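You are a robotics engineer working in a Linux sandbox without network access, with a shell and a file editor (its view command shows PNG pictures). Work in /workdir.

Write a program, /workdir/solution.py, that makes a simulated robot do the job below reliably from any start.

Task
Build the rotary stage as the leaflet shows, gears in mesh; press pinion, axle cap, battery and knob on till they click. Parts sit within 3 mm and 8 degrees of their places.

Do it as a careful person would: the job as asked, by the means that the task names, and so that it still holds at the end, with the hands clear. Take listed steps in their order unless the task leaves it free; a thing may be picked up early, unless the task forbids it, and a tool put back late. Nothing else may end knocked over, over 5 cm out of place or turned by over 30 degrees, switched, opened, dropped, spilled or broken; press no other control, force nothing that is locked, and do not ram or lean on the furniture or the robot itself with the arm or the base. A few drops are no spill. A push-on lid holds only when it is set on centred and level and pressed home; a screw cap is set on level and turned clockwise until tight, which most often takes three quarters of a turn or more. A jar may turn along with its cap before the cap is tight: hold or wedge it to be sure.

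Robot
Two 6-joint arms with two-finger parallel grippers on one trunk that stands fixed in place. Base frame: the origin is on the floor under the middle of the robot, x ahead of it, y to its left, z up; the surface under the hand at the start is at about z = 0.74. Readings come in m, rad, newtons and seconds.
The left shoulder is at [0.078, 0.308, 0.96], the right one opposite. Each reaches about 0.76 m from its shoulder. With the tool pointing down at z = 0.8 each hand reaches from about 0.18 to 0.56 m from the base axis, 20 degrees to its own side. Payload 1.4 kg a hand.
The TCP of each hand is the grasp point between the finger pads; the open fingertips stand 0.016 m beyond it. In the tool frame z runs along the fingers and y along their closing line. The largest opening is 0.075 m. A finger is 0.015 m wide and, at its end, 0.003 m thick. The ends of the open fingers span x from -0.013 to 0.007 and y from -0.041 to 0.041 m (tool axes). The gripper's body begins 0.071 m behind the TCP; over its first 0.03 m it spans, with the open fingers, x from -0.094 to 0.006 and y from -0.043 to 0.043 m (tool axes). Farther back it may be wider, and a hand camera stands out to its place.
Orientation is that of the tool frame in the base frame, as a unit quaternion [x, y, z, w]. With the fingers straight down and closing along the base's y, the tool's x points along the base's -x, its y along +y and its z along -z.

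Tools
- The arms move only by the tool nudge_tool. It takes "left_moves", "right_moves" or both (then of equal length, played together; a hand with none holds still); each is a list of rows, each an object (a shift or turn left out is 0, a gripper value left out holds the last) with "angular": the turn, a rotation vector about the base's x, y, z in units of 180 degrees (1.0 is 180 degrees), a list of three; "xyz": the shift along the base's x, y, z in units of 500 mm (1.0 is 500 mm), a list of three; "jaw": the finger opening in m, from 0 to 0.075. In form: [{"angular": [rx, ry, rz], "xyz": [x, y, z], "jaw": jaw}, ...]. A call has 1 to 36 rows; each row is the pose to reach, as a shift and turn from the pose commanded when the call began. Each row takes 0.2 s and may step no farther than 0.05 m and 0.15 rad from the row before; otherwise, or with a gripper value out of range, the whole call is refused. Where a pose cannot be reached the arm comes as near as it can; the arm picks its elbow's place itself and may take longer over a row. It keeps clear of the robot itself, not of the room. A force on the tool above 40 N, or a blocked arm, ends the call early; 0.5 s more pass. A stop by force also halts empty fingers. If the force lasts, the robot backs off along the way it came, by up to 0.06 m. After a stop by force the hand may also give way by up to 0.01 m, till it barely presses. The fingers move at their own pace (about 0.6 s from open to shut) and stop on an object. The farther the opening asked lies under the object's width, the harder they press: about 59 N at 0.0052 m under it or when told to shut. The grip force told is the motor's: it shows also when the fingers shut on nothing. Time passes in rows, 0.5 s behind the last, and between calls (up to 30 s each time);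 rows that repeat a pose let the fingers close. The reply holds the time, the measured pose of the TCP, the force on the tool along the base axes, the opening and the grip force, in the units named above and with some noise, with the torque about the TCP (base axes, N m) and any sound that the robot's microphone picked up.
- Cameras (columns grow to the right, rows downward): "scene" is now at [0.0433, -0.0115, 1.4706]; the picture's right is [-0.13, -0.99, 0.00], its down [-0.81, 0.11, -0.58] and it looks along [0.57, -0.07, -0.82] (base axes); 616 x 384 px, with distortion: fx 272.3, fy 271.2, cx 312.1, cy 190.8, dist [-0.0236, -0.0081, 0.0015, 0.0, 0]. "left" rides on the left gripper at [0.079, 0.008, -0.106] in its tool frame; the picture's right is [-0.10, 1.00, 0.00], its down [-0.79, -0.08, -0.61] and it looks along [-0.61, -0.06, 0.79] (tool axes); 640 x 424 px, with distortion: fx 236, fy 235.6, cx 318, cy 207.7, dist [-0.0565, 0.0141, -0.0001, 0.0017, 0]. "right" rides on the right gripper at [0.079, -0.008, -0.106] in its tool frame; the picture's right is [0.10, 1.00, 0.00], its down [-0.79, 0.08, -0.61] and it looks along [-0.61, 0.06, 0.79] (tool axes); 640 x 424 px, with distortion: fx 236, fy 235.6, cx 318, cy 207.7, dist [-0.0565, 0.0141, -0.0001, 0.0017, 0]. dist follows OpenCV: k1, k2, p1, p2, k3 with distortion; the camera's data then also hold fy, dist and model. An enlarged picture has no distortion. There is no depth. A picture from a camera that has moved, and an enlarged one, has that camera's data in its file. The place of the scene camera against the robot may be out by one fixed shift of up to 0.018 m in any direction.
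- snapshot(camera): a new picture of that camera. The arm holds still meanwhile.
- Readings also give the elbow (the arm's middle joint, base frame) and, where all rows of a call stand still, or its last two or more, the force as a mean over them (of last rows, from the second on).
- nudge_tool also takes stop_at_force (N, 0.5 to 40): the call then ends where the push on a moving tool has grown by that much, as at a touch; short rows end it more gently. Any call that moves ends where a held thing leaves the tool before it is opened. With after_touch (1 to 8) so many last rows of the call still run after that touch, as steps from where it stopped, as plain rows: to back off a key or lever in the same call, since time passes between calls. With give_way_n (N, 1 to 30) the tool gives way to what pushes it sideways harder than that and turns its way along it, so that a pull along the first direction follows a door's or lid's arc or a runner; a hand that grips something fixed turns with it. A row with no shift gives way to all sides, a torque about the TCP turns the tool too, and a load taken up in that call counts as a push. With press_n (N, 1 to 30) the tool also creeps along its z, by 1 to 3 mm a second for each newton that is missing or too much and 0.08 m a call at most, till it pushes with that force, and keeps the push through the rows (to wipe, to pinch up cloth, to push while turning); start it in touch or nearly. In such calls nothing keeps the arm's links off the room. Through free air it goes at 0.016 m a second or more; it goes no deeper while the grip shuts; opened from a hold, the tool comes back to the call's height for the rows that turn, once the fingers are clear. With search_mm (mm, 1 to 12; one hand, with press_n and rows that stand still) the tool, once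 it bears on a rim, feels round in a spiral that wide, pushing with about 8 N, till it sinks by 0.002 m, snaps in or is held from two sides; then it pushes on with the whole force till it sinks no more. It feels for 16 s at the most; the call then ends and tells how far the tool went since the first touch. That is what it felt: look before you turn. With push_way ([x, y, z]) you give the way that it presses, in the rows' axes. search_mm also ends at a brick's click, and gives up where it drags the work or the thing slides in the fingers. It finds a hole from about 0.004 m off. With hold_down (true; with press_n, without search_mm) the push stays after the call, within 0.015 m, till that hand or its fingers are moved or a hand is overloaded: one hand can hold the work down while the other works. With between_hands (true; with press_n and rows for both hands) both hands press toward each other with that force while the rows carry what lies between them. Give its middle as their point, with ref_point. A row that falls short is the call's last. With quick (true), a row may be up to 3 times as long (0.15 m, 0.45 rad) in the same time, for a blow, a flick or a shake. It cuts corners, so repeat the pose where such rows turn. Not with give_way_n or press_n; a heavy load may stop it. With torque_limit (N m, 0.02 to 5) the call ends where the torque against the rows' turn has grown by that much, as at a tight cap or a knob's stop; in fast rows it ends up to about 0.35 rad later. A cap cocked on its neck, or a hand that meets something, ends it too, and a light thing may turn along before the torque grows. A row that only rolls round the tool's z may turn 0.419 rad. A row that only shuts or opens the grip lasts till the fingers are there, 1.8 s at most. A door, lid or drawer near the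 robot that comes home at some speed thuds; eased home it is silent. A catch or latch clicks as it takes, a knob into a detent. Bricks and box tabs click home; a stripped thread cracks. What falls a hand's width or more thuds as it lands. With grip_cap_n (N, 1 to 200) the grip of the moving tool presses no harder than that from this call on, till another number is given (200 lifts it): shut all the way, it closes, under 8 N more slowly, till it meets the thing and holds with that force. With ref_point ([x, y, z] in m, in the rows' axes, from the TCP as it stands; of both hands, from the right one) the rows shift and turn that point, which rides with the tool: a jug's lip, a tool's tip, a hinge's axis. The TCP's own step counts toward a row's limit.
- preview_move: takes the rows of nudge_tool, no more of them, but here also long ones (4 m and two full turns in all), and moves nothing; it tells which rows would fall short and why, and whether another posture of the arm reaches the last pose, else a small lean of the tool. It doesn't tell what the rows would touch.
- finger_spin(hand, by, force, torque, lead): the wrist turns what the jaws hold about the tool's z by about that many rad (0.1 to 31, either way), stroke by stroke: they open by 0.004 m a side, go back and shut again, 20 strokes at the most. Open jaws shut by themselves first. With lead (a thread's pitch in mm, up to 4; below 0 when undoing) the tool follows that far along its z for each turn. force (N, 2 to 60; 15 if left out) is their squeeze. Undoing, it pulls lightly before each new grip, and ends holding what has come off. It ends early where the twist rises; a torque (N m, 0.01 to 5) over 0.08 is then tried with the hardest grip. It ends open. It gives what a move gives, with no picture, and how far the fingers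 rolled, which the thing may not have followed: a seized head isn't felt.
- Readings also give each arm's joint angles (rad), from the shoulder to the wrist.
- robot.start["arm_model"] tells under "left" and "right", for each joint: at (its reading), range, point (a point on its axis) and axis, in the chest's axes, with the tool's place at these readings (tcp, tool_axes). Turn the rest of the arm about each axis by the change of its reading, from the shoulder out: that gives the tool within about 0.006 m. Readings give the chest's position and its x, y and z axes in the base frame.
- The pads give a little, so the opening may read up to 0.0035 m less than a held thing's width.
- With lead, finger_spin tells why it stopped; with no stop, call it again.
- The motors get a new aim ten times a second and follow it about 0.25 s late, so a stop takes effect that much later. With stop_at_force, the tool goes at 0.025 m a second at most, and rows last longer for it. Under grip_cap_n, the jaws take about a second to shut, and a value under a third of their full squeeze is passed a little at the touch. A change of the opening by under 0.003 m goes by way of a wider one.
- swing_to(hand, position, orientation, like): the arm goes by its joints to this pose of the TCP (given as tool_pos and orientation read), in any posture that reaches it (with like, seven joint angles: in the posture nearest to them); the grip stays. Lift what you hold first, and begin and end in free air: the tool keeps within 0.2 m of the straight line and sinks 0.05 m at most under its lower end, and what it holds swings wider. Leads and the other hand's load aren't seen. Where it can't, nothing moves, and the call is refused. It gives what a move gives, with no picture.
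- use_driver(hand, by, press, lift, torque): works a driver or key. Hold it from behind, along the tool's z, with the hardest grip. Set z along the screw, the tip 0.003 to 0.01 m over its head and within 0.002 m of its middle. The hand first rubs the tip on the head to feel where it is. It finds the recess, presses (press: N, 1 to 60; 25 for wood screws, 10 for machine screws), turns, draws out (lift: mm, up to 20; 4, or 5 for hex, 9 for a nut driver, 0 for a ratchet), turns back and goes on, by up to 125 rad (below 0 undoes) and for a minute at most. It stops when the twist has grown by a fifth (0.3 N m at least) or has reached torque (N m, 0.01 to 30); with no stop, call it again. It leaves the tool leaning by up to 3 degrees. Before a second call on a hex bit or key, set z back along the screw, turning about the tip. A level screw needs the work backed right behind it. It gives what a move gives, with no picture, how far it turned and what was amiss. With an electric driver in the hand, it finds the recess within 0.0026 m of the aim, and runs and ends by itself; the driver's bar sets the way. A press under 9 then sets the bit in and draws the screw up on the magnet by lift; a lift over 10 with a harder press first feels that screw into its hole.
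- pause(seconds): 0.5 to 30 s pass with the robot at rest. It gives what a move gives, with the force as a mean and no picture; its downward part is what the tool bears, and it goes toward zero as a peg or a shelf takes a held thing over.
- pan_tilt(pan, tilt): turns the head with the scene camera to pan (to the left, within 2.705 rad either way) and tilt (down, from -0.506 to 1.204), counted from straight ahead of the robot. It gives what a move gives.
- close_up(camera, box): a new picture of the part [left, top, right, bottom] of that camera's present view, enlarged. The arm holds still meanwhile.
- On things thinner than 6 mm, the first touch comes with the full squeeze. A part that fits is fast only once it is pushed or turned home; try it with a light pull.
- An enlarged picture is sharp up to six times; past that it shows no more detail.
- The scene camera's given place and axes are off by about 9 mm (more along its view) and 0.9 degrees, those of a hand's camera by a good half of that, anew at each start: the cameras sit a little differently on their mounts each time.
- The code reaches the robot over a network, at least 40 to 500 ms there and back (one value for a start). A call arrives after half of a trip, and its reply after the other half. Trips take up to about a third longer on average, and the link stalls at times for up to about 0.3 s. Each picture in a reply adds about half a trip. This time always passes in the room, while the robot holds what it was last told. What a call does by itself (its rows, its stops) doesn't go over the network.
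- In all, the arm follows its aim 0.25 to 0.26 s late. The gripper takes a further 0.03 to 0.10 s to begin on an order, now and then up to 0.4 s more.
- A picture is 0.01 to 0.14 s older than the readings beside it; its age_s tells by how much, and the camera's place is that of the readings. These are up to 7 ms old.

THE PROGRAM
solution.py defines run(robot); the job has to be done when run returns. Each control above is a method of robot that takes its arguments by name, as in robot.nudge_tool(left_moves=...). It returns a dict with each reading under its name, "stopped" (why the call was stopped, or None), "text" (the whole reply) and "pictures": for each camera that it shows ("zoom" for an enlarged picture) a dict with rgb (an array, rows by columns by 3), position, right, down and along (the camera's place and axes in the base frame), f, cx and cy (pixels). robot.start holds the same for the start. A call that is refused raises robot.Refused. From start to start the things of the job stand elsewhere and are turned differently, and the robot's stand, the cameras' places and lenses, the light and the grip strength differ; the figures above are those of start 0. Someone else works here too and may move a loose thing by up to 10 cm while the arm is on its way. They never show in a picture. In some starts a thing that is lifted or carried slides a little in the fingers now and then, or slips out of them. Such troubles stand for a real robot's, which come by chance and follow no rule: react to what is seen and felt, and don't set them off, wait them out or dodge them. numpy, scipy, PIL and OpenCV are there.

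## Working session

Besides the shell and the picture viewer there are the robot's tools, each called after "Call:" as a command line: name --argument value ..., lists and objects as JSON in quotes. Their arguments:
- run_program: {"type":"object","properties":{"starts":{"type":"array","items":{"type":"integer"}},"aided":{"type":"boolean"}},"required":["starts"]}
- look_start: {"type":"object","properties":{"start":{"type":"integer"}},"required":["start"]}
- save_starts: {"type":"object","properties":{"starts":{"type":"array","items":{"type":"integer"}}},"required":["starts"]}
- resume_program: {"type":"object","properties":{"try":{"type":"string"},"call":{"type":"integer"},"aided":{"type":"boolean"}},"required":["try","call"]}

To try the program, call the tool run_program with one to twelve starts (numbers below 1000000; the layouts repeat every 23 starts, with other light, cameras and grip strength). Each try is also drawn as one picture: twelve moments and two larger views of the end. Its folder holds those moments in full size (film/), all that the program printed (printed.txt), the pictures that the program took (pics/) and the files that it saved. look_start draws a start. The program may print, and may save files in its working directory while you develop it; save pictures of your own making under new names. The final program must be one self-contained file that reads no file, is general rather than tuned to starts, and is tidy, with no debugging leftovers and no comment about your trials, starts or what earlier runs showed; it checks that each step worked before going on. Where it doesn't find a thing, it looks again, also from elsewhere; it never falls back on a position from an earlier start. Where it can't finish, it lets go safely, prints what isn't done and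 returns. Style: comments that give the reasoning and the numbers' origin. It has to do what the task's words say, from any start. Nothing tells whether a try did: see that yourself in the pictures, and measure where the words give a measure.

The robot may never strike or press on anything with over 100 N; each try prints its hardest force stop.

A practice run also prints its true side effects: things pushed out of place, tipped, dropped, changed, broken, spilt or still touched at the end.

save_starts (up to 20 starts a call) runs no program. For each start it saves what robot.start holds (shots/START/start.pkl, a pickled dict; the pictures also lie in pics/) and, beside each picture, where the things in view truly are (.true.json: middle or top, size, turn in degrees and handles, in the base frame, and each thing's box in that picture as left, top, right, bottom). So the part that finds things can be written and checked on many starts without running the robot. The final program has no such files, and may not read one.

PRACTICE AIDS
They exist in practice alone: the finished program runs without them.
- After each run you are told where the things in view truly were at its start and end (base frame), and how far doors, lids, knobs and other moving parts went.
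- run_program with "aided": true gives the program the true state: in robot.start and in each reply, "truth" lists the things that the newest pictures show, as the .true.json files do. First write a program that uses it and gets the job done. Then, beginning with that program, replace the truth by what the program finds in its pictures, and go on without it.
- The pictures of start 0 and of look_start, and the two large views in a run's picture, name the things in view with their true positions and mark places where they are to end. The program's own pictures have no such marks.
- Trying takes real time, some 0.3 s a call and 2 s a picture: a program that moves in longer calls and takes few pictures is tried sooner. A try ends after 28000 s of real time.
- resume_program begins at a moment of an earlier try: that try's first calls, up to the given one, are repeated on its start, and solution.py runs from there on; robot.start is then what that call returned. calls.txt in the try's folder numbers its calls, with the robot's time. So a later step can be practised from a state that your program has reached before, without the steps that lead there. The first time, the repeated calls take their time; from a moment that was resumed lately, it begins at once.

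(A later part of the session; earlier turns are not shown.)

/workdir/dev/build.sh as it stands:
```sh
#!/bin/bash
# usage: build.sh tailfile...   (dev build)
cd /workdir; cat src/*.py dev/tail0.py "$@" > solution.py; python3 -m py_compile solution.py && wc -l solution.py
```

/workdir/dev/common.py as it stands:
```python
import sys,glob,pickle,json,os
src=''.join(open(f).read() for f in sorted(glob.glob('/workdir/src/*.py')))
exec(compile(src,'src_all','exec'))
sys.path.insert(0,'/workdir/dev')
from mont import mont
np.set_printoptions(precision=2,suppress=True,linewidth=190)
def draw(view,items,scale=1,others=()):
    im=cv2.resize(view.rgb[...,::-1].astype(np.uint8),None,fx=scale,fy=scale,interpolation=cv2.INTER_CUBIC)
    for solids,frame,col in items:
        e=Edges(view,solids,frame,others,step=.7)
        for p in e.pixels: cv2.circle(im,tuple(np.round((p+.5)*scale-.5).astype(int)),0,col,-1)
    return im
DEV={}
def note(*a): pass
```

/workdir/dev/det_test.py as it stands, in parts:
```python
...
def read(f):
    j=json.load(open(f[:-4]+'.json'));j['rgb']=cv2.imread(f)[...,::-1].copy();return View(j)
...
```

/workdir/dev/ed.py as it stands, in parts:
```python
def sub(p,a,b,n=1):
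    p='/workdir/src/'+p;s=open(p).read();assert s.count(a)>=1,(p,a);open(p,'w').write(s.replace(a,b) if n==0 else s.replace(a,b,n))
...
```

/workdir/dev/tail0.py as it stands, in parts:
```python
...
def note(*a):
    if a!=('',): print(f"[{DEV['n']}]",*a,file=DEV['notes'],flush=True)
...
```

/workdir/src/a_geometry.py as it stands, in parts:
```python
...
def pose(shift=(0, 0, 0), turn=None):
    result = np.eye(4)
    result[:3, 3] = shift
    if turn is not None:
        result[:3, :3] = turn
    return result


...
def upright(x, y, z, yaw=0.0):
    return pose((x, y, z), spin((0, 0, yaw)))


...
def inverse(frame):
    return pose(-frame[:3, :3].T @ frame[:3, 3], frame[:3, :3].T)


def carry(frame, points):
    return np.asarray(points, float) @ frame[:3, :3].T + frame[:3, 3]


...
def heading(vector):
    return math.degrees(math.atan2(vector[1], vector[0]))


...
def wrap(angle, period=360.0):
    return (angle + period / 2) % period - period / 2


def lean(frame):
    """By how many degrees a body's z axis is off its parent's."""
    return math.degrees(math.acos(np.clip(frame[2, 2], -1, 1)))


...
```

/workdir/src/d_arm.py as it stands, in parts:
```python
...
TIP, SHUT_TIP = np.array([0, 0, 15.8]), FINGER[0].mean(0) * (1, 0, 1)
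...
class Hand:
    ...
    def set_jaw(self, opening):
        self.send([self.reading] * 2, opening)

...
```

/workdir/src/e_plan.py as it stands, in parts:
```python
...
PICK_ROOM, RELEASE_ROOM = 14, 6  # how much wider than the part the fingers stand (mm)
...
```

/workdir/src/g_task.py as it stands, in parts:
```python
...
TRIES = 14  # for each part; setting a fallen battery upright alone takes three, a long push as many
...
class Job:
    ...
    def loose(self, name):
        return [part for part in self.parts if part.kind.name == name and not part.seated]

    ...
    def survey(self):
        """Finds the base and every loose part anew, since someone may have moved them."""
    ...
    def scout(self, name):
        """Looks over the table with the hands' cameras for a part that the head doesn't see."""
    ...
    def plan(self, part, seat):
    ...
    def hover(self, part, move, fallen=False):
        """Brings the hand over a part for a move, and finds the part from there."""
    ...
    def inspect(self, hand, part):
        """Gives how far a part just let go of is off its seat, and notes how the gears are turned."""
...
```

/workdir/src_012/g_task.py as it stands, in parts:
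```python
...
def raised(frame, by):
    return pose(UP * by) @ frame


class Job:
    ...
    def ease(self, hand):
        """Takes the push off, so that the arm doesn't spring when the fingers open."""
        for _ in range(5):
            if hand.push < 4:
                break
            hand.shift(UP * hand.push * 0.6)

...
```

```bash
cd /workdir; sed -n 1,250p src/g_task.py
```

```text
# ---------------------------------------------------------------- the job

SQUEEZE = 8.0  # asking for this much under a part's width gives the full grip
TRIES = 14  # for each part; setting a fallen battery upright alone takes three, a long push as many

# Large parts are sought first, so that small ones of the same colour aren't seen in them.
SEARCH_ORDER = ("platter", "gear", "battery", "idler", "pinion", "post", "post", "post", "knob", "bush", "cap", "motor")
MATES = {"idler": "pinion", "gear": "idler"}


def above(part, grip, gap):
    """The tool's pose straight over a grip, with the fingertips that far above the part."""
    tool = part.frame @ grip
    return raised(tool, part.top + gap - carry(tool, TIP)[2])


class Job:
    def __init__(self, robot):
        self.link = Link(robot)
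        self.head, self.hands = Head(self.link), [Hand(self.link, side) for side in SHOULDERS]
        self.parts, self.taught, self.parked, self.robot_frame = [], set(), set(), None
        self.block = None  # on which the platter was laid out
        self.failed = []  # (hand, tool pose) wherever the present step went wrong
        self.unsure = set()  # the kinds of which a part may no longer stand as it was laid out

    def things(self, but=None):
        return [(part.kind.solids, part.frame) for part in self.parts if part is not but]

    def loose(self, name):
        return [part for part in self.parts if part.kind.name == name and not part.seated]

    # Getting about

    def cruise(self, hand, goal):
        """A height of the TCP at which camera and load pass 20 mm over everything, at either end.

        A load is given 9 mm more, for it may slide in the fingers. Unseen parts are taken to be lower
        than the base's highest pin.
        """
        points = gripper_points(40)
        if hand.part:
            points = np.vstack([points, carry(hand.held, hand.part.kind.corners)])
        lowest = min((points @ tool[2, :3]).min() for tool in (hand.tool, goal)) - 9 * bool(hand.part) - hand.dangle
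        return max(*(solid.z1 for solid in BASE), *(part.top for part in self.parts if part is not hand.part)) + 20 - lowest

    def travel(self, hand, goal, jaw=None):
        for other in self.hands:
            if other is not hand:
                self.park(other)
        self.parked.discard(hand)
        hand.travel(goal, self.cruise(hand, goal), jaw)

    def park(self, hand):
        """Swings a hand out to its own side, high up, out of the other's way and the head's view."""
        if hand not in self.parked:
            outward = 55 if hand.side == "left" else -55
            goal = hand.shoulder @ pose(290 * toward(outward) + 40 * UP, tool_turn(outward, 10))
            hand.travel(goal, self.cruise(hand, goal))
            self.parked.add(hand)

    def teach(self, hand):
        """Shows a hand the base from four postures, from which it learns how its joints are off."""
        bearing, sightings = heading(-hand.shoulder[:3, 3]), 0
        for yaw, tilt, height, before in ((0, 15, 170, 60), (45, 30, 130, 40), (-10, 45, 130, 120), (-45, 0, 130, 10)):
            goal = pose(UP * height - before * toward(bearing + yaw), tool_turn(bearing + yaw, tilt))
            self.travel(hand, hand.within_reach(goal, 35), jaw=75)
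            if not yaw:
                hand.find_fingers()
            sightings += hand.find_base(hand.look([(*xy, 0) for xy in oblong(200, 200)], 25), self.parts, np.zeros(3))
        note(hand.side, "taught", sightings, hand.state[:18], "mount", hand.mount[:3, 3] - hand.given_mount[:3, 3])  #DBG
        if sightings < 2:
            raise Trouble(f"the {hand.side} camera doesn't find the base")
        self.taught.add(hand)

    # Finding

    def survey(self):
        """Finds the base and every loose part anew, since someone may have moved them."""
        for hand in self.hands:
            self.park(hand)
        self.head.find_base(self.things())
        if self.robot_frame is None or np.linalg.norm((self.head.robot_frame - self.robot_frame)[:2, 3]) > 10:
            self.robot_frame, self.taught = self.head.robot_frame, set()
            for hand in self.hands:
                hand.stand(self.robot_frame)
        self.parts = [part for part in self.parts if part.seated]
        self.search(self.head.tiles(), self.head.look)
        for hand in self.hands:
            if hand not in self.taught:
                self.teach(hand)

    def search(self, views, look):
        """Seeks in the views all parts that are not yet known; look gives a closer picture."""
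        paints, wanted = [Paints(view) for view in views], list(SEARCH_ORDER)
        for part in self.parts:
            wanted.remove(part.kind.name)
        for name in wanted:
            frame = None if name in self.unsure else spot(KINDS[name], paints, self.things())
            if frame is None:
                self.unsure.add(name)
                frame = spot(KINDS[name], paints, self.things(), look)
            if frame is not None:
                self.parts.append(Part(KINDS[name], frame))
            else:  #DBG
                note("  not found:", name)  #DBG
        survey_note(self)  #DBG

    def scout(self, name):
        """Looks over the table with the hands' cameras for a part that the head doesn't see."""
        for hand, aside in itertools.product(self.hands, (0, 35, -35)):
            if self.loose(name):
                return
            bearing = heading(-hand.shoulder[:3, 3]) + aside
            place = (hand.shoulder[:3, 3] + 330 * toward(bearing)) * (1, 1, 0) + 170 * UP
            self.travel(hand, pose(place, tool_turn(bearing, -15)), jaw=75)
            self.search([hand.look(carry(hand.tool, TIP), 500)], hand.look)
        if not self.loose(name):
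            raise Trouble(f"the {name} is nowhere to be seen")

    def locate(self, hand, part, reach, fallen=False):
        """Finds a part anew with the hand's camera, within reach (mm) of where it was thought to be."""
        kind = part.kind
        view = hand.look(part.middle, kind.size + reach + 4)
        if fallen:
            score, found = fit_fallen(view, kind, part.frame, self.things(part), reach)
        else:
            trials, others = turns_of(kind, part.frame, 36 * (reach > 10)), around(view, self.things(part), part.middle)
            score, found = fit_part(view, kind, trials, others, reach)
            if score < 0.85 and kind.paint == DARK:
                score, found = max((score + 0.05, found), fit_part(view, kind.in_shade(), trials, others, reach), key=by_score)
        note("  locate", kind.name, f"{score:.2f}", "moved", carry(found, kind.middle) - part.middle, "yaw", round(heading(found[:3, 0]), 1), "lean", round(lean(found)))  #DBG
        if score < 0.55:
            raise Trouble(f"the {hand.side} camera doesn't show the {kind.name} where it was")
        part.frame = settled(kind, found)

    # Picking

    def plan(self, part, seat):
        things = [(BASE, np.eye(4)), (DECK, self.robot_frame), *self.things(part)]
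        if part.kind.name == "platter":
            if self.block is None or part.frame[2, 3] > TABLE + BLOCK - 4:
                self.block = [Solid(circle(64, part.middle[:2]), TABLE, TABLE + BLOCK)]  # it is 90 mm square
            things.append((self.block, np.eye(4)))
        DEV.setdefault('plans', []).append((DEV['n'], part.kind.name, seat, [(h.shoulder, h.state.copy()) for h in self.hands], [(p.kind.name, p.frame, p is part) for p in self.parts], self.robot_frame, [(h.side, t) for h, t in self.failed]))  #DBG
        return Planner(self.hands, part, things, self.failed).first_move(seat)

    def hover(self, part, move, fallen=False):
        """Brings the hand over a part for a move, and finds the part from there."""
        if move.cost >= IMPOSSIBLE:
            raise Trouble(f"no hand can get at the {part.kind.name}")
        hand = move.hand
        note(part.kind.name, hand.side, f"tilt {180 - lean(part.frame @ move.grip):.0f} width {move.width} cost {move.cost:.1f} goal", *((move.goal[:3, 3], "lean", round(lean(move.goal))) if move.width else (move.goal, "grip", move.grip[:3,3])), "angles", hand.angles_for(part.frame @ move.grip))  #DBG
        self.travel(hand, hand.within_reach(above(part, move.grip, 30)), move.width and move.width + PICK_ROOM + 10)
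        self.locate(hand, part, 25, fallen)

    def approach(self, part, seat, move):
        """Hovers over a part. The move is planned anew if it may have fallen, or proves too far out for it."""
        if part.kind.name in self.unsure:
            middle = part.middle
            self.hover(part, move, fallen=True)
            # The hand tells best how it lies; where it lies among the other things, the head tells better.
            afloat = min(carry(part.frame, part.kind.corners)[:, 2].min() - np.array(levels(part.kind, middle)), key=abs)
            part.frame = pose([*(middle - part.middle)[:2], -afloat * (afloat < 10)]) @ part.frame
            move = self.plan(part, seat)
        self.hover(part, move)
        if move.hand.angles_for(part.frame @ move.grip)[2] < LEAST_BEND + 5:
            move = self.plan(part, seat)
            self.hover(part, move)
        return move

    def close_in(self, hand, part, grip, jaw, height_slack=2.0):
        """Steers the fingers to a grip by the hand's pictures of the part.

        They may be off most along their closing line, since the pads centre the part. Joints with
        friction don't follow very small corrections, so more is let pass each time.
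        """
        hand.move(*(hand.within_reach(above(part, grip, gap)) for gap in (18, 6)), jaw=jaw)
        self.locate(hand, part, 7)
        for slack in (1, 1.2, 1.6):
            goal = part.frame @ grip
            if hand.move(pose((goal - hand.tool)[:3, 3] * (1, 1, 0)) @ hand.tool, goal, stride=8) or hand.push > 12:
                raise Trouble(f"the fingers met something on their way to the {part.kind.name}")
            self.locate(hand, part, 7)
            miss = (part.frame @ grip - hand.tool)[:3, 3] @ spin(UP * heading(goal[:3, 1]))
            note("  miss", miss, "push", hand.push)  #DBG
            if np.all(np.abs(miss) < slack * np.array([3.2, 2.4, height_slack])):
                return
        raise Trouble(f"the {hand.side} arm falls short of the {part.kind.name}")

    def pick(self, part, move):
        hand = move.hand
        self.close_in(hand, part, move.grip, move.width + PICK_ROOM)
        hand.set_jaw(move.width - SQUEEZE)
        # The pads push the part to their middle and square it with themselves.
        held, meant, middle = inverse(hand.tool) @ part.frame, move.grip[:3, :3].T, part.kind.middle
        turn = spin(spin_of(held[:3, :3] @ meant.T) * (0, 1, 0)) @ meant
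        hand.part, hand.held, hand.width = part, pose(carry(held, middle) * (1, 0, 1) - turn @ middle, turn), move.width
        note("  gripped", round(hand.opening, 1), hand.told("finger_force"))  #DBG
        hand.check_grip()
        hand.shift(25 * UP, stride=10)
        hand.check_grip()

    def pick_by_rim(self, part, move):
        """Slides the fingers over the platter's rim. As it is lifted, it swings into line with the pads."""
        hand = move.hand
        self.close_in(hand, part, move.grip @ pose(-30 * UP), move.width + PICK_ROOM, height_slack=2.5)
        hand.move(part.frame @ move.grip, stride=8)
        note("  at rim", hand.told("ft_force"), (hand.tool - part.frame @ move.grip)[:3, 3])  #DBG
        hand.set_jaw(0)
        note("  gripped", round(hand.opening, 1), hand.told("ft_force"))  #DBG
        hand.part, hand.held, hand.width = part, inverse(move.grip), part.kind.height
        # Its far half bears on the block meanwhile, so the rim has to rise on an arc or the block is drawn along.
        goal = part.frame @ move.grip
        hand.move(*(pose(rise * UP + out * toward(heading(goal[:3, 2]))) @ goal for rise, out in ((35, 6), (hand.dangle, 20))), stride=8)
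        note("  lifted", round(hand.opening, 1), hand.told("ft_force"))  #DBG
        hand.check_grip()

    def drag(self, part, move):
        """Pushes a part nearer with the shut fingers. A round one soon rolls off them, so it gets a short stroke."""
        hand, way = move.hand, unit(move.goal)
        self.close_in(hand, part, move.grip, 0, height_slack=3)
        length = min(np.linalg.norm(move.goal), math.inf if part.kind.name in ("gear", "battery") else 45)
        start = part.frame @ move.grip
        hand.move(pose((length + 6) * way) @ start, stride=5)
        note("  dragged", hand.told("ft_force"), (hand.tool - start)[:3, 3] - (length + 6) * way)  #DBG
        hand.shift(30 * UP, stride=10)

    # Fitting

    def sight(self, hand, seat, learn):
        """The held part's pose in the base's frame, and whether a picture bears it out."""
        hand.check_grip()
        if hand.part.kind.name == "platter":
            return self.sight_from_head(hand)
        view = hand.look([seat[:3, 3], seat[:3, 3] * (1, 1, 0)], 85)
        seen = hand.find_base(view, self.parts, seat[:3, 3], learn)
        return view.camera @ inverse(hand.eye()) @ hand.held, seen

    def sight_from_head(self, hand):
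        """The platter hides the base from the hand that holds it, so the head looks in its place."""
        tool, solids = hand.tool, hand.part.kind.solids
        view = self.head.look((tool @ hand.held)[:3, 3], 110)
        back = inverse(view.camera)
        prior, others = back @ tool @ hand.held, [(ARM_END, back @ tool)]
        weights = doubt((6, 6, 1.5), (0.3, 0.3, 1), back[:3, :3])
        for begin, _ in sweep(view, solids, [prior], 10, others, 1.5):
            fit = Fit([view], solids, prior, weights, prior[:3, 3], (3, 2, 1.2), others, begin, 1.0)
            note("  head", round(fit.share, 2), fit.found, (view.camera @ fit.frame - tool @ hand.held)[:3, 3])  #DBG
```

```bash
cd /workdir; sed -n 251,480p src/g_task.py
```

```text
            if fit.share > 0.5 and fit.found > 150:
                hand.state[hand.LOCAL][3:] += (view.camera @ fit.frame - tool @ hand.held)[:3, 3]
        return hand.tool @ hand.held, True

    def in_mesh(self, kind, seat):
        """A gear's seat, turned by as much as its mate stands off the leaflet's turn, the other way."""
        if kind.name not in MATES:
            return seat
        mate = next(part for part in self.parts if part.kind.name == MATES[kind.name])
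        off = wrap(heading(mate.frame[:3, 0]) - heading(dict(STEPS)[mate.kind.name][:3, 0]), mate.kind.period)
        note("  mate off", round(off, 1))  #DBG
        return seat @ upright(0, 0, 0, -off * kind.period / mate.kind.period)

    def insert(self, hand, seat):
        """Lines the part up over its seat and lowers it. Tells whether it went all the way."""
        kind = hand.part.kind

        def aim(height):
            return raised(seat, height) @ inverse(hand.held)

        def off(learn=False):
            now, seen = self.sight(hand, seat, learn)
            note("  at", now[:3, 3] - seat[:3, 3], "turn", spin_of(now[:3, :3] @ seat[:3, :3].T), "F", hand.told("ft_force"), "w", round(hand.opening, 1), "" if seen else "UNSEEN", extra(self.link.reply))  #DBG
            truth_note(self, hand.part, now)  #DBG
            return now[:3, 3] - seat[:3, 3], seen

        if not off(learn=True)[1]:
            raise Trouble(f"the {hand.side} camera doesn't find the base")
        for gap, enough in ((9, 1.4), (3.5, 1.4), (3.5, 2.2), (3.5, 2.2)):
            if hand.move(aim(kind.entry + gap), stride=8) or hand.push > 12:
                return False
            miss, _ = off(learn=hand.push < 4)
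            if miss[2] < kind.entry + 7 and np.linalg.norm(miss[:2]) < enough:
                break
        # The arm yields about 1 mm a newton, so a part that lands on the rim bears on it only lightly.
        hand.move(aim(kind.entry - 3.5), stride=3)
        radii = [0, 2.5, 3, 4, 4.5]
        for _ in range(14):
            if self.link.clicked:
                return True
            miss, _ = off()
            if np.linalg.norm(miss[:2]) > 6 or hand.push > 25:
                break
            if miss[2] < (4 if kind.clicks else 2.2):
                return np.linalg.norm(miss[:2]) < 3.5
            if hand.push < 2.5:
                hand.shift(-UP * (miss[2] + 4 if miss[2] < kind.entry - 2 else 3), stride=4, stop_at_force=12)
            elif radii:
                self.feel(hand, miss, radii.pop(0))
            else:
                break
        return False

    def feel(self, hand, miss, radius):
        """Slides a part that is caught toward its seat and round it, pushing with about 4 N.

        A harder push would swing the wrist and take the part farther off. Teeth and corners are
        also turned a little to and fro.
        """
        kind, tool = hand.part.kind, hand.tool
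        middle, foot = np.r_[-miss[:2], 0.7 * (hand.push - 4)], (tool @ hand.held)[:3, 3]
        twist = kind.period / 4 if kind.name in MATES else 2 * (kind.period == 180)
        ring = [pose(middle + radius * toward(angle)) @ turned(tool, UP * twist * toward(angle)[1], foot)
                for angle in range(0, 361, 36) if radius]
        hand.move(pose(middle) @ tool, *ring, pose(middle) @ tool, stride=3)

    def press(self, hand):
        """Presses down, a few newtons more each time, till the part clicks or the push is 30 N."""
        for _ in range(9):
            if self.link.clicked or hand.push > 30 or hand.shift(-4 * UP, stride=2):
                break
            note("  press", hand.told("ft_force"), extra(self.link.reply))  #DBG
        hand.ease()

    def tamp(self, hand, part):
        """Presses a part home with the shut fingertips on its top, which can't cock it as a grip may."""
        hand.shift(carry(part.frame, UP * (part.kind.height + 10)) - carry(hand.tool, SHUT_TIP), stride=8, jaw=0)
        hand.touch_down()
        self.press(hand)
        note("  tamped", self.link.clicked, carry(hand.tool, SHUT_TIP) - carry(part.frame, UP * part.kind.height))  #DBG
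        hand.shift(25 * UP, stride=10)
        hand.set_jaw(hand.width + PICK_ROOM)

    def fit(self, move):
        """Fits the part in hand. A gear whose teeth land on its mate's is tried in other turns."""
        hand, part, self.link.clicked = move.hand, move.hand.part, False
        kind, goal = part.kind, self.in_mesh(part.kind, move.goal)
        for share in (0, 0.2, -0.2, 0.4, -0.4):
            seat = goal @ upright(0, 0, 0, share * kind.period * (kind.name in MATES))
            over = hand.within_reach(raised(seat, kind.entry + 22) @ inverse(hand.held))
            if share:
                hand.shift(UP * (over[2, 3] - hand.tool[2, 3] + hand.push), stride=8)
                hand.move(over, stride=8)
            else:
                self.travel(hand, over)
            hand.see_load()
            if self.insert(hand, seat) or self.link.clicked:
                break
        else:
            raise Trouble(f"the {kind.name} doesn't go into its seat")
        if kind.clicks:
            self.press(hand)
        self.let_go(hand, seat, RELEASE_ROOM)
        off = self.inspect(hand, part)
        for _ in range(2):
            if kind.clicks and not self.link.clicked and off < 8:
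                self.tamp(hand, part)
                off = self.inspect(hand, part)
        # A part that has clicked is fast. Without the click it has to be seen right down on its seat.
        if off > (0.6 if kind.clicks else 2.6) and not (kind.clicks and self.link.clicked):
            raise Trouble(f"the {kind.name} doesn't sit on its seat")
        part.seated = True

    def let_go(self, hand, frame, room):
        hand.ease()
        part, hand.part = hand.part, None
        part.frame = frame
        hand.set_jaw(hand.width + room)
        hand.shift(UP * (part.top + 14 - carry(hand.tool, TIP)[2]), stride=10)

    def inspect(self, hand, part):
        """Gives how far a part just let go of is off its seat, and notes how the gears are turned."""
        seat, off = part.frame, math.inf
        if part.kind.name == "platter":
            self.park(hand)
            view = self.head.look(seat[:3, 3], 110)
        else:
            view = hand.look([seat[:3, 3], seat[:3, 3] * (1, 1, 0)], 85)
            hand.find_base(view, self.parts, seat[:3, 3])
        back = inverse(view.camera)
        for other in self.parts:
            if other is part or (other.seated and other.kind.name in MATES.values()):
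                # The seat holds it sideways, so where the picture shows it tells its height.
                kind, prior, others = other.kind, back @ other.frame, around(view, self.things(other), other.middle)
                weights = doubt((0.25, 0.25, 6), (0.7, 0.7, 8 if kind.period else 0.1), back[:3, :3])
                fit = max((Fit([view], kind.solids, prior, weights, prior[:3, 3], (2.5, 1.5, 0.8), others, back @ begin, 1.0)
                           for begin in turns_of(kind, other.frame, 36 * (kind.period < 180))), key=lambda fit: fit.share)
                found = view.camera @ fit.frame
                note("  inspect", other.kind.name, f"{fit.share:.2f}", fit.found, found[:3, 3] - other.frame[:3, 3], spin_of(found[:3, :3] @ other.frame[:3, :3].T))  #DBG
                truth_note(self, other, other.frame)  #DBG
                if other is part and fit.share > 0.5:
                    off = np.linalg.norm((found - seat)[:3, 3])
                if fit.share > 0.7 and fit.found > 60:
                    other.frame = upright(*other.frame[:3, 3], heading(found[:3, 0]))
        return off

    def set_down(self, hand, goal):
        """Puts the part in hand down; by feel alone, if the camera doesn't show how it is held."""
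        self.travel(hand, hand.within_reach(raised(goal, 25 + hand.dangle) @ inverse(hand.held)))
        if hand.dangle:
            return self.lay_down(hand, goal @ inverse(hand.held))
        try:
            hand.see_load()
            hand.move(raised(goal, 8) @ inverse(hand.held), stride=8)
        except Trouble:
            hand.check_grip()
        hand.touch_down()
        self.let_go(hand, goal, PICK_ROOM)

    def lay_down(self, hand, tool):
        """Rests the hanging platter's far edge on the table, and lets it down on the open lower finger."""
        note("  carried", round(hand.opening, 1), hand.told("ft_force"))  #DBG
        hand.check_grip()
        hand.move(raised(tool, 55), stride=8)
        note("  lowered", round(hand.opening, 1), hand.told("ft_force"))  #DBG
        hand.part = None
        hand.set_jaw(RIM_SPAN + PICK_ROOM)
        hand.move(tool, stride=8)
        note("  laid", round(hand.opening, 1), hand.told("ft_force"))  #DBG
        hand.move(tool @ pose(-60 * UP), stride=8)

    def empty_hands(self):
        """Puts a part that is still held back where it came from, and tells whether there was one."""
        for hand in self.hands:
            try:
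                if hand.part:
                    hand.check_grip()
                    self.set_down(hand, hand.part.frame)
                    return True
            except Trouble:
                hand.part = None
                hand.set_jaw(max(hand.opening, hand.width) + RELEASE_ROOM)
        return False

    def step(self, name, seat):
        """Brings one part to its seat, by way of a drag or a new grip on the table if need be."""
        self.failed = []
        for _ in range(TRIES):
            try:
                self.survey()
                self.scout(name)
                move, part = min(((self.plan(part, seat), part) for part in self.loose(name)), key=lambda choice: choice[0].cost)
                move = self.approach(part, seat, move)
                if not move.width:
                    self.drag(part, move)
                    continue
                if move.width == RIM_SPAN:
                    self.pick_by_rim(part, move)
                else:
                    self.pick(part, move)
                if move.to_seat:
                    return self.fit(move)
                self.set_down(move.hand, move.goal)
            except Trouble as trouble:
                print(f"{trouble}; looking again")
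                note("TROUBLE", trouble, extra(self.link.reply))  #DBG
                self.failed += [(hand, hand.tool) for hand in self.hands if hand not in self.parked]
                if not self.empty_hands():
                    self.unsure.add(name)
        raise Trouble(f"gave up on the {name}")


def run(robot):
    robot = spy(robot)  #DBG
    job, done = Job(robot), 0
    try:
        for name, seat in STEPS:
            job.step(name, seat)
            done += 1
    except Trouble as trouble:
        print(f"{trouble}. Not fitted: {', '.join(name for name, _ in STEPS[done:])}")
    else:
        print("The rotary stage is built.")
    for hand in job.hands:
        try:
            job.park(hand)
        except Trouble as trouble:
            print(trouble)
```

```bash
cd /workdir/dev; cat plan_test.py; cat ed.py; cat tail_drag.py; cat tail_drop.py; cat summ.py
```

```text
from common import *
import time
NAMES={'roller post':'post','brass bush':'bush','gear motor':'motor','yellow idler gear':'idler','blue drive gear':'gear','stage platter':'platter','red pinion':'pinion','axle cap':'cap','stage battery':'battery','speed knob':'knob'}
class R: pass
def world(s):
    r=R();r.start=pickle.load(open(f'../shots/{s}/start.pkl','rb'));T=json.load(open(f'../shots/{s}/pics/000_scene.true.json'))['things']
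    b=[t for t in T if t['name']=='stage base'][0];W=inverse(upright(b['centre'][0]*1e3,b['centre'][1]*1e3,752,b['yaw']))
    link=Link(r);hands=[Hand(link,s) for s in SHOULDERS]
    for h in hands: h.stand(W)
    parts=[Part(KINDS[NAMES[t['name']]],W@upright(t['centre'][0]*1e3,t['centre'][1]*1e3,760 if 'platter' in t['name'] else 740,t['yaw'])) for t in T if t['name'] in NAMES]
    return hands,parts,W
if __name__=='__main__':
  for s in map(int,sys.argv[1:]):
    hands,parts,W=world(s);out=[];t0=time.time()
    for name,seat in STEPS:
        c=[p for p in parts if p.kind.name==name and not p.seated]
        if not c: out.append(name+' ?');continue
        p=c[0];things=[(BASE,np.eye(4)),(DECK,W)]+[(q.kind.solids,q.frame) for q in parts if q is not p]
        txt=name
        for k in range(3):
            m=Planner(hands,p,things,[]).first_move(seat)
            if m.cost>=IMPOSSIBLE: txt+=' XXX';p.frame=seat;break
            t=p.frame@m.grip;e=m.hand.angles_for(t)[2];g=m.goal if m.width else pose(m.goal[-1])@p.frame;e2=m.hand.angles_for(g@m.grip)[2]
            txt+=f' {m.hand.side[0]}{180-lean(t):.0f}:{min(m.cost,99):.1f}'+(f'(e{e:.0f},{e2:.0f})' if min(e,e2)<28 else '')+('' if m.width else f'DRAG{np.linalg.norm(m.goal[-1]):.0f}/{len(m.goal)}');p.frame=g
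            if m.to_seat: break
        p.seated=True
        if k or m.cost>2.5: out.append(txt)
    print(s,f'{time.time()-t0:.0f}s',' | '.join(out))
def sub(p,a,b,n=1):
    p='/workdir/src/'+p;s=open(p).read();assert s.count(a)>=1,(p,a);open(p,'w').write(s.replace(a,b) if n==0 else s.replace(a,b,n))
def between(p,a,b,new):
    p='/workdir/src/'+p;s=open(p).read();i=s.index(a);j=s.index(b,i+1) if b else len(s);open(p,'w').write(s[:i]+new+s[j:])
def _run(robot):
    robot=spy(robot);job=Job(robot);job.survey()
    for name,seat in STEPS:
        if name not in ('platter','battery','pinion','gear'): continue
        for k in range(4):
            try:
                if not job.loose(name): break
                part=job.loose(name)[0];move=job.plan(part,seat)
                if move.width and not k: break
                move=job.approach(part,seat,move)
                if move.width:
                    job.pick(part,move);job.set_down(move.hand,part.frame);job.survey();break
                job.drag(part,move)
            except Trouble as t:
                note('TROUBLE',t,extra(job.link.reply));job.failed += [(h,h.tool) for h in job.hands if h not in job.parked];job.empty_hands()
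            job.survey()
# drop injection: the parts named are let fall once (from the height given) right after the pick; steps before FIRST are skipped
DROPS=dict(post=60,bush=70,battery=50,knob=60,cap=60,pinion=60,motor=60,idler=60)
def _run(robot):
    robot=spy(robot);job=Job(robot);DEV['cap']=1000;pick=job.pick;left=dict(DROPS)
    def dropping(part,move):
        pick(part,move);hand=move.hand
        if part.kind.name in left:
            h=left.pop(part.kind.name);tool=hand.tool
            hand.shift(UP*20)
            tool=hand.tool;side=tool[:3,1];tilt=180-lean(tool)
            hand.move(hand.within_reach(turned(tool,side*(-55 if tilt<15 else 55)*np.sign(np.cross(side,tool[:3,2])@(tool[:3,3]-hand.shoulder[:3,3]))*-1*SIGN,tool[:3,3])),stride=20)
            hand.set_jaw(hand.width+20);note('DROPPED',part.kind.name,180-lean(hand.tool));hand.shift(UP*30)
            raise Trouble('dropped')
    job.pick=dropping
    for name,seat in STEPS:
        if name in ONLY: job.step(name,seat)
    print('done')
SIGN=1
"""summ.py RUNPREFIX : anomalies of a batch"""
import sys,glob,re
for d in sorted(glob.glob(f'/workdir/runs/{sys.argv[1]}*')):
    try: L=open(d+'/notes.txt').read().split('\n')
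    except FileNotFoundError: continue
    print('==',d.split('/')[-1],L[-2].split(']')[0]+']',open(d+'/printed.txt').read().strip().split('\n')[-1][:100])
    ats=0;last=''
    def flush():
        if ats>6: print('     ',last,'sights',ats)
    for l in L:
        m=re.match(r'\[\d+\] (\w+) (left|right) tilt (\d+) width (\S+) cost (\S+)',l)
        if m:
            flush();ats=0;last=m.group(0)
            if m.group(4)=='0' or float(m.group(5))>3.5: print('  ',l[:150])
        elif '   at ' in l or ']   at' in l: ats+=1
        sc=re.search(r'(locate \w+|load|inspect (?!pinion 0.00|idler 0.00)\w+|base) (\d\.\d\d)',l)
        if 'TROUBLE' in l or 'Traceback' in l or 'Error' in l or 'not found' in l or ('!!' in l and 'snap' not in l) or 'UNSEEN' in l or 'FINAL' in l or (sc and float(sc.group(2))<0.62): print('  ',l[:190])
    flush()
    import pickle,numpy as np,math
    try: P=pickle.load(open(d+'/log.pkl','rb'))
    except Exception: continue
    T=[r['truth'] for n,k,r in P['log'] if r.get('pictures') and r.get('truth')]
    if not T: continue
    base=[t for tt in T for t in tt if t['name']=='stage base'];b=base[-1];a=math.radians(b['yaw'])
    R=np.array([[math.cos(a),math.sin(a)],[-math.sin(a),math.cos(a)]])
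    S=[('brass bush',0,0,0,0,0),('gear motor',62.53,-2.21,0,0,180),('red pinion',62.53,-2.21,24,7.2,36),('yellow idler gear',46.94,27.1,23.8,15,30),('axle cap',46.94,27.1,34,0,0),('blue drive gear',0,0,24,0,15),*[('roller post',70*math.cos(math.radians(x)),70*math.sin(math.radians(x)),0,0,0) for x in (85,200,312)],('stage battery',-28,-74,0,0,180),('speed knob',79,-79,6,0,0),('stage platter',0,0,39,0,180)]
    out=[];ph=[]
    for name,x,y,z,yaw,per in S:
        c=next(([t for t in tt if t['name']==name] for tt in T[::-1] if sum(t['name']==name for t in tt)>=(3 if 'post' in name else 1)),[])
        if not c: continue
        off=lambda t:np.r_[R@(1e3*(np.array(t['centre'][:2])-b['centre'][:2]))-(x,y),1e3*t['foot_top_z'][0]-752-z]
        t=min(c,key=lambda t:np.linalg.norm(off(t)));e=np.linalg.norm(off(t));dy=(t['yaw']-b['yaw']-yaw+per/2)%per-per/2 if per else 0
        if per in(36,30,15): ph.append(round(dy))
        if e>2.1 or t['tilt']>1 or (per==180 and abs(dy)>2): out.append(f"{name} {np.round(off(t))} tilt {t['tilt']} yaw {dy:.0f}")
    print('   END',out or 'all seated','phases',ph,'base moved',round(1e3*math.dist(base[0]['centre'],b['centre'])))
```

```bash
cd /workdir/dev; cat > /tmp/e1.py <<'EOF'
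from ed import *
sub('g_task.py','''    return raised(tool, part.top + gap - carry(tool, TIP)[2])
''','''    return raised(tool, part.top + gap - carry(tool, TIP)[2])


def on_seat(part, seat):
    """Whether a part that the head has found sits on a seat. From there, 1.8 mm aside looks like 2.5 mm up."""
    off = inverse(seat) @ part.frame
    square = part.kind.period != 180 or abs(wrap(heading(off[:3, 0]), 180)) < 6
    return square and lean(off) < 4 and np.linalg.norm(off[:3, 3]) < 1.8
''')
sub('g_task.py','''        hand.set_jaw(hand.width + PICK_ROOM)

    def fit(''','''        hand.set_jaw(part.kind.grips[0][1] + PICK_ROOM)

    def fit(''')
sub('g_task.py','''        self.let_go(hand, seat, RELEASE_ROOM)
        off = self.inspect(hand, part)
''','''        self.let_go(hand, seat, RELEASE_ROOM)
        self.check_seat(hand, part)

    def check_seat(self, hand, part):
        """Makes sure that a part sits on its seat, and presses it home if it has yet to click."""
        kind, off = part.kind, self.inspect(hand, part)
''')
sub('g_task.py','''    def let_go(self''','''    def adopt(self, part, seat):
        """Takes as fitted a part that has slipped onto its seat, or that the hand's camera didn't make out there."""
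        place = upright(*seat[:3, 3], heading(part.frame[:3, 0]))
        if part.kind.clicks and not self.link.clicked:
            move = self.plan(part, seat)
            self.hover(part, move)
            part.frame = place
            self.check_seat(move.hand, part)
        part.frame, part.seated = place, True

    def let_go(self''')
sub('g_task.py','''        self.failed = []
        for _ in range(TRIES):
            try:
                self.survey()
                self.scout(name)
''','''        self.failed, self.link.clicked, doubts = [], False, 0
        for _ in range(TRIES):
            try:
                self.survey()
                self.scout(name)
                # What seems to sit on the seat but twice fails to click there is taken out and fitted anew.
                for part in self.loose(name):
                    if on_seat(part, seat) and doubts < 2:
                        doubts += 1
                        note("ADOPT", name, (part.frame - seat)[:3, 3])  #DBG
                        return self.adopt(part, seat)
''')
EOF
python3 /tmp/e1.py
python3 - <<'EOF'
s=open('plan_test.py').read()
s=s.replace("pose(m.goal[-1])@p.frame","pose(m.goal)@p.frame").replace("f'DRAG{np.linalg.norm(m.goal[-1]):.0f}/{len(m.goal)}'","f'DRAG{np.linalg.norm(m.goal):.0f}'").replace("range(3):","range(5):")
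open('plan_test.py','w').write(s)
EOF
(python3 plan_test.py 21 13 12 5 3 15 > /tmp/p1.txt 2>&1 &  python3 plan_test.py 18 0 10 1 2 4 > /tmp/p2.txt 2>&1; wait); cat /tmp/p1.txt /tmp/p2.txt
```

```text
21 13s pinion r52:99.0(e19,28)DRAG35 l45:11.7(e24,45)DRAG80 l50:3.9 | gear r53:5.8(e21,60) | battery r30:4.8DRAG35 r27:0.6
13 4s pinion r50:4.2
12 5s idler r46:3.0 | gear r52:6.7DRAG80 r42:1.2
5 4s battery r52:6.9DRAG155 r27:0.5
3 4s battery r38:6.1DRAG50 r46:1.5
15 4s battery l30:4.4DRAG50 l0:0.0
18 2s idler r46:2.7 | post r50:2.6
0 3s platter l58:5.0 l33:0.7
10 3s platter l58:5.6 l46:1.4
1 2s 
2 4s battery r38:5.6DRAG125 r0:0.0
4 2s Traceback (most recent call last):
  File "/tmp/e1.py", line 1, in <module>
    from ed import *
ModuleNotFoundError: No module named 'ed'
```

```bash
cd /workdir/dev; python3 - < /tmp/e1.py; cd ..; dev/build.sh dev/tail_drag.py
```

```text
2040 solution.py
```

Call:
run_program --starts '[90,82,81,74]' --aided true

```text
start 90: the program ran to its end; ended at 296 s after 136 calls; force stops 0; side effects: none; picture: runs/030_start90/film.png
truly, at the start (base frame, m): roller post middle [0.533, 0.381, 0.764], turned 15.0 degrees; roller post middle [0.393, 0.218, 0.764], turned 124.0 degrees; roller post middle [0.444, -0.142, 0.764], turned 112.0 degrees; brass bush middle [0.477, 0.279, 0.752], turned -80.0 degrees; gear motor middle [0.53, -0.298, 0.756], turned -13.0 degrees; yellow idler gear middle [0.474, -0.211, 0.745], turned 86.0 degrees; blue drive gear middle [0.752, -0.172, 0.752], turned 12.0 degrees; stage platter middle [0.628, 0.236, 0.759], turned -75.0 degrees; red pinion middle [0.716, -0.009, 0.749], turned 112.0 degrees; axle cap middle [0.405, -0.22, 0.746], turned 156.0 degrees; stage battery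 middle [0.593, -0.365, 0.752], turned -95.0 degrees; speed knob middle [0.427, 0.133, 0.748], turned -130.0 degrees; platter rest middle [0.628, 0.236, 0.75], turned -85.0 degrees; stage base middle [0.568, -0.005, 0.767], turned -90.0 degrees; beech test block middle [0.463, -0.745, 0.757], turned -85.0 degrees
truly, at the end (base frame, m): roller post middle [0.533, 0.381, 0.764], turned 15.0 degrees; roller post middle [0.393, 0.218, 0.764], turned 124.0 degrees; roller post middle [0.444, -0.142, 0.764], turned 112.0 degrees; brass bush middle [0.477, 0.279, 0.752], turned -80.0 degrees; gear motor middle [0.53, -0.298, 0.756], turned -13.0 degrees; yellow idler gear middle [0.474, -0.211, 0.745], turned 86.0 degrees; blue drive gear middle [0.752, -0.172, 0.752], turned 12.0 degrees; stage platter middle [0.628, 0.236, 0.759], turned -75.0 degrees; red pinion middle [0.707, -0.095, 0.749], turned 129.0 degrees; axle cap middle [0.405, -0.22, 0.746], turned 156.0 degrees; stage battery middle [0.555, -0.368, 0.752], turned -93.0 degrees; speed knob middle [0.427, 0.133, 0.748], turned -130.0 degrees; beech test block middle [0.463, -0.745, 0.757], turned -85.0 degrees; bouillon box middle [0.563, -0.745, 0.756], turned -96.0 degrees

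start 82: the program ran to its end; ended at 74 s after 29 calls; force stops 0; side effects: none; picture: runs/030_start82/film.png
truly, at the start (base frame, m): roller post middle [0.264, 0.052, 0.764], turned 78.0 degrees; roller post middle [0.307, -0.02, 0.764], turned -12.0 degrees; brass bush middle [0.482, 0.24, 0.752], turned -106.0 degrees; gear motor middle [0.245, 0.157, 0.756], turned 160.0 degrees; yellow idler gear middle [0.491, -0.031, 0.745], turned 166.0 degrees; blue drive gear middle [0.586, -0.185, 0.752], turned 115.0 degrees; stage platter middle [0.291, 0.325, 0.759], turned -35.0 degrees; red pinion middle [0.7, -0.069, 0.749], turned 36.0 degrees; axle cap middle [0.383, -0.051, 0.746], turned 69.0 degrees; stage battery middle [0.566, 0.02, 0.752], turned -83.0 degrees; speed knob middle [0.553, -0.058, 0.748], turned 19.0 degrees; stage base middle [0.405, 0.115, 0.767], turned -45.0 degrees; platter rest middle [0.291, 0.325, 0.75], turned -45.0 degrees; rotary stage leaflet middle [0.587, 0.409, 0.873], turned -38.0 degrees
truly, at the end (base frame, m): roller post middle [0.264, 0.052, 0.764], turned 78.0 degrees; roller post middle [0.307, -0.02, 0.764], turned -12.0 degrees; roller post middle [0.24, 0.476, 0.764], turned -130.0 degrees; brass bush middle [0.482, 0.24, 0.752], turned -106.0 degrees; gear motor middle [0.245, 0.157, 0.756], turned 160.0 degrees; yellow idler gear middle [0.491, -0.031, 0.745], turned 166.0 degrees; blue drive gear middle [0.586, -0.185, 0.752], turned 115.0 degrees; stage platter middle [0.291, 0.325, 0.759], turned -35.0 degrees; axle cap middle [0.383, -0.051, 0.746], turned 69.0 degrees; stage battery middle [0.566, 0.02, 0.752], turned -83.0 degrees; speed knob middle [0.553, -0.058,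 0.748], turned 19.0 degrees; stage base middle [0.405, 0.115, 0.767], turned -45.0 degrees; platter rest middle [0.291, 0.325, 0.75], turned -45.0 degrees; rotary stage leaflet middle [0.587, 0.409, 0.873], turned -38.0 degrees

start 81: the program ran to its end; ended at 261 s after 104 calls; force stops 0; side effects: none; picture: runs/030_start81/film.png
truly, at the start (base frame, m): roller post middle [0.313, 0.013, 0.764], turned -169.0 degrees; roller post middle [0.259, 0.094, 0.764], turned 124.0 degrees; roller post middle [0.341, -0.024, 0.764], turned 58.0 degrees; brass bush middle [0.491, 0.22, 0.752], turned 81.0 degrees; gear motor middle [0.604, -0.089, 0.756], turned -99.0 degrees; yellow idler gear middle [0.713, -0.204, 0.745], turned 106.0 degrees; blue drive gear middle [0.714, -0.007, 0.752], turned 10.0 degrees; stage platter middle [0.346, 0.259, 0.759], turned -36.0 degrees; red pinion middle [0.51, -0.173, 0.749], turned 17.0 degrees; axle cap middle [0.402, -0.101, 0.746], turned 24.0 degrees; stage battery middle [0.575, -0.273, 0.752], turned -22.0 degrees; speed knob middle [0.542, -0.12, 0.748], turned 83.0 degrees; platter rest middle [0.346, 0.259, 0.75], turned -46.0 degrees; stage base middle [0.476, 0.045, 0.767], turned -45.0 degrees
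truly, at the end (base frame, m): roller post middle [0.313, 0.013, 0.764], turned -169.0 degrees; roller post middle [0.259, 0.094, 0.764], turned 124.0 degrees; roller post middle [0.341, -0.024, 0.764], turned 58.0 degrees; brass bush middle [0.491, 0.22, 0.752], turned 81.0 degrees; gear motor middle [0.604, -0.089, 0.756], turned -99.0 degrees; yellow idler gear middle [0.713, -0.204, 0.745], turned 106.0 degrees; blue drive gear middle [0.721, -0.014, 0.752], turned 9.0 degrees; stage platter middle [0.346, 0.259, 0.759], turned -36.0 degrees; red pinion middle [0.51, -0.173, 0.749], turned 17.0 degrees; axle cap middle [0.402, -0.101, 0.746], turned 24.0 degrees; stage battery middle [0.575, -0.273, 0.752], turned -22.0 degrees; speed knob middle [0.542, -0.12, 0.748], turned 83.0 degrees; platter rest middle [0.346, 0.259, 0.75], turned -46.0 degrees

start 74: the program ran to its end; ended at 230 s after 106 calls; force stops 0; side effects: none; picture: runs/030_start74/film.png
truly, at the start (base frame, m): roller post middle [0.433, 0.255, 0.764], turned 151.0 degrees; roller post middle [0.436, 0.399, 0.764], turned 91.0 degrees; roller post middle [0.389, 0.183, 0.764], turned -22.0 degrees; brass bush middle [0.393, 0.299, 0.752], turned 139.0 degrees; gear motor middle [0.348, -0.08, 0.756], turned 18.0 degrees; yellow idler gear middle [0.669, -0.199, 0.745], turned -54.0 degrees; blue drive gear middle [0.5, -0.316, 0.752], turned 162.0 degrees; stage platter middle [0.585, 0.275, 0.759], turned -77.0 degrees; red pinion middle [0.397, -0.16, 0.749], turned -106.0 degrees; axle cap middle [0.642, -0.253, 0.746], turned -75.0 degrees; stage battery middle [0.747, -0.264, 0.752], turned 60.0 degrees; speed knob middle [0.587, -0.166, 0.748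], turned 141.0 degrees; stage base middle [0.518, 0.045, 0.767], turned -90.0 degrees; platter rest middle [0.585, 0.275, 0.75], turned -87.0 degrees; beech test block middle [0.413, -0.695, 0.757], turned -85.0 degrees; bouillon box middle [0.513, -0.695, 0.756], turned -96.0 degrees
truly, at the end (base frame, m): roller post middle [0.433, 0.255, 0.764], turned 151.0 degrees; roller post middle [0.436, 0.399, 0.764], turned 91.0 degrees; roller post middle [0.389, 0.183, 0.764], turned -22.0 degrees; brass bush middle [0.393, 0.299, 0.752], turned 139.0 degrees; gear motor middle [0.348, -0.08, 0.756], turned 18.0 degrees; yellow idler gear middle [0.669, -0.199, 0.745], turned -54.0 degrees; blue drive gear middle [0.506, -0.259, 0.752], turned 165.0 degrees; stage platter middle [0.585, 0.275, 0.759], turned -77.0 degrees; red pinion middle [0.397, -0.16, 0.749], turned -106.0 degrees; axle cap middle [0.642, -0.253, 0.746], turned -75.0 degrees; stage battery middle [0.543, -0.42, 0.752], turned 50.0 degrees; speed knob middle [0.587, -0.166, 0.748], turned 141.0 degrees; beech test block middle [0.413, -0.695, 0.757], turned -85.0 degrees; bouillon box middle [0.513, -0.695, 0.756], turned -96.0 degrees
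truly, parts that move: brown carton left bottom flap turns from 90 (shut) to 0 (open) degrees: 0 at the start, 0 to 0 on the way, 0 at the end; brown carton left top flap turns from 90 (shut) to 0 (open) degrees: 0 at the start, 0 to 0 on the way, 0 at the end
```

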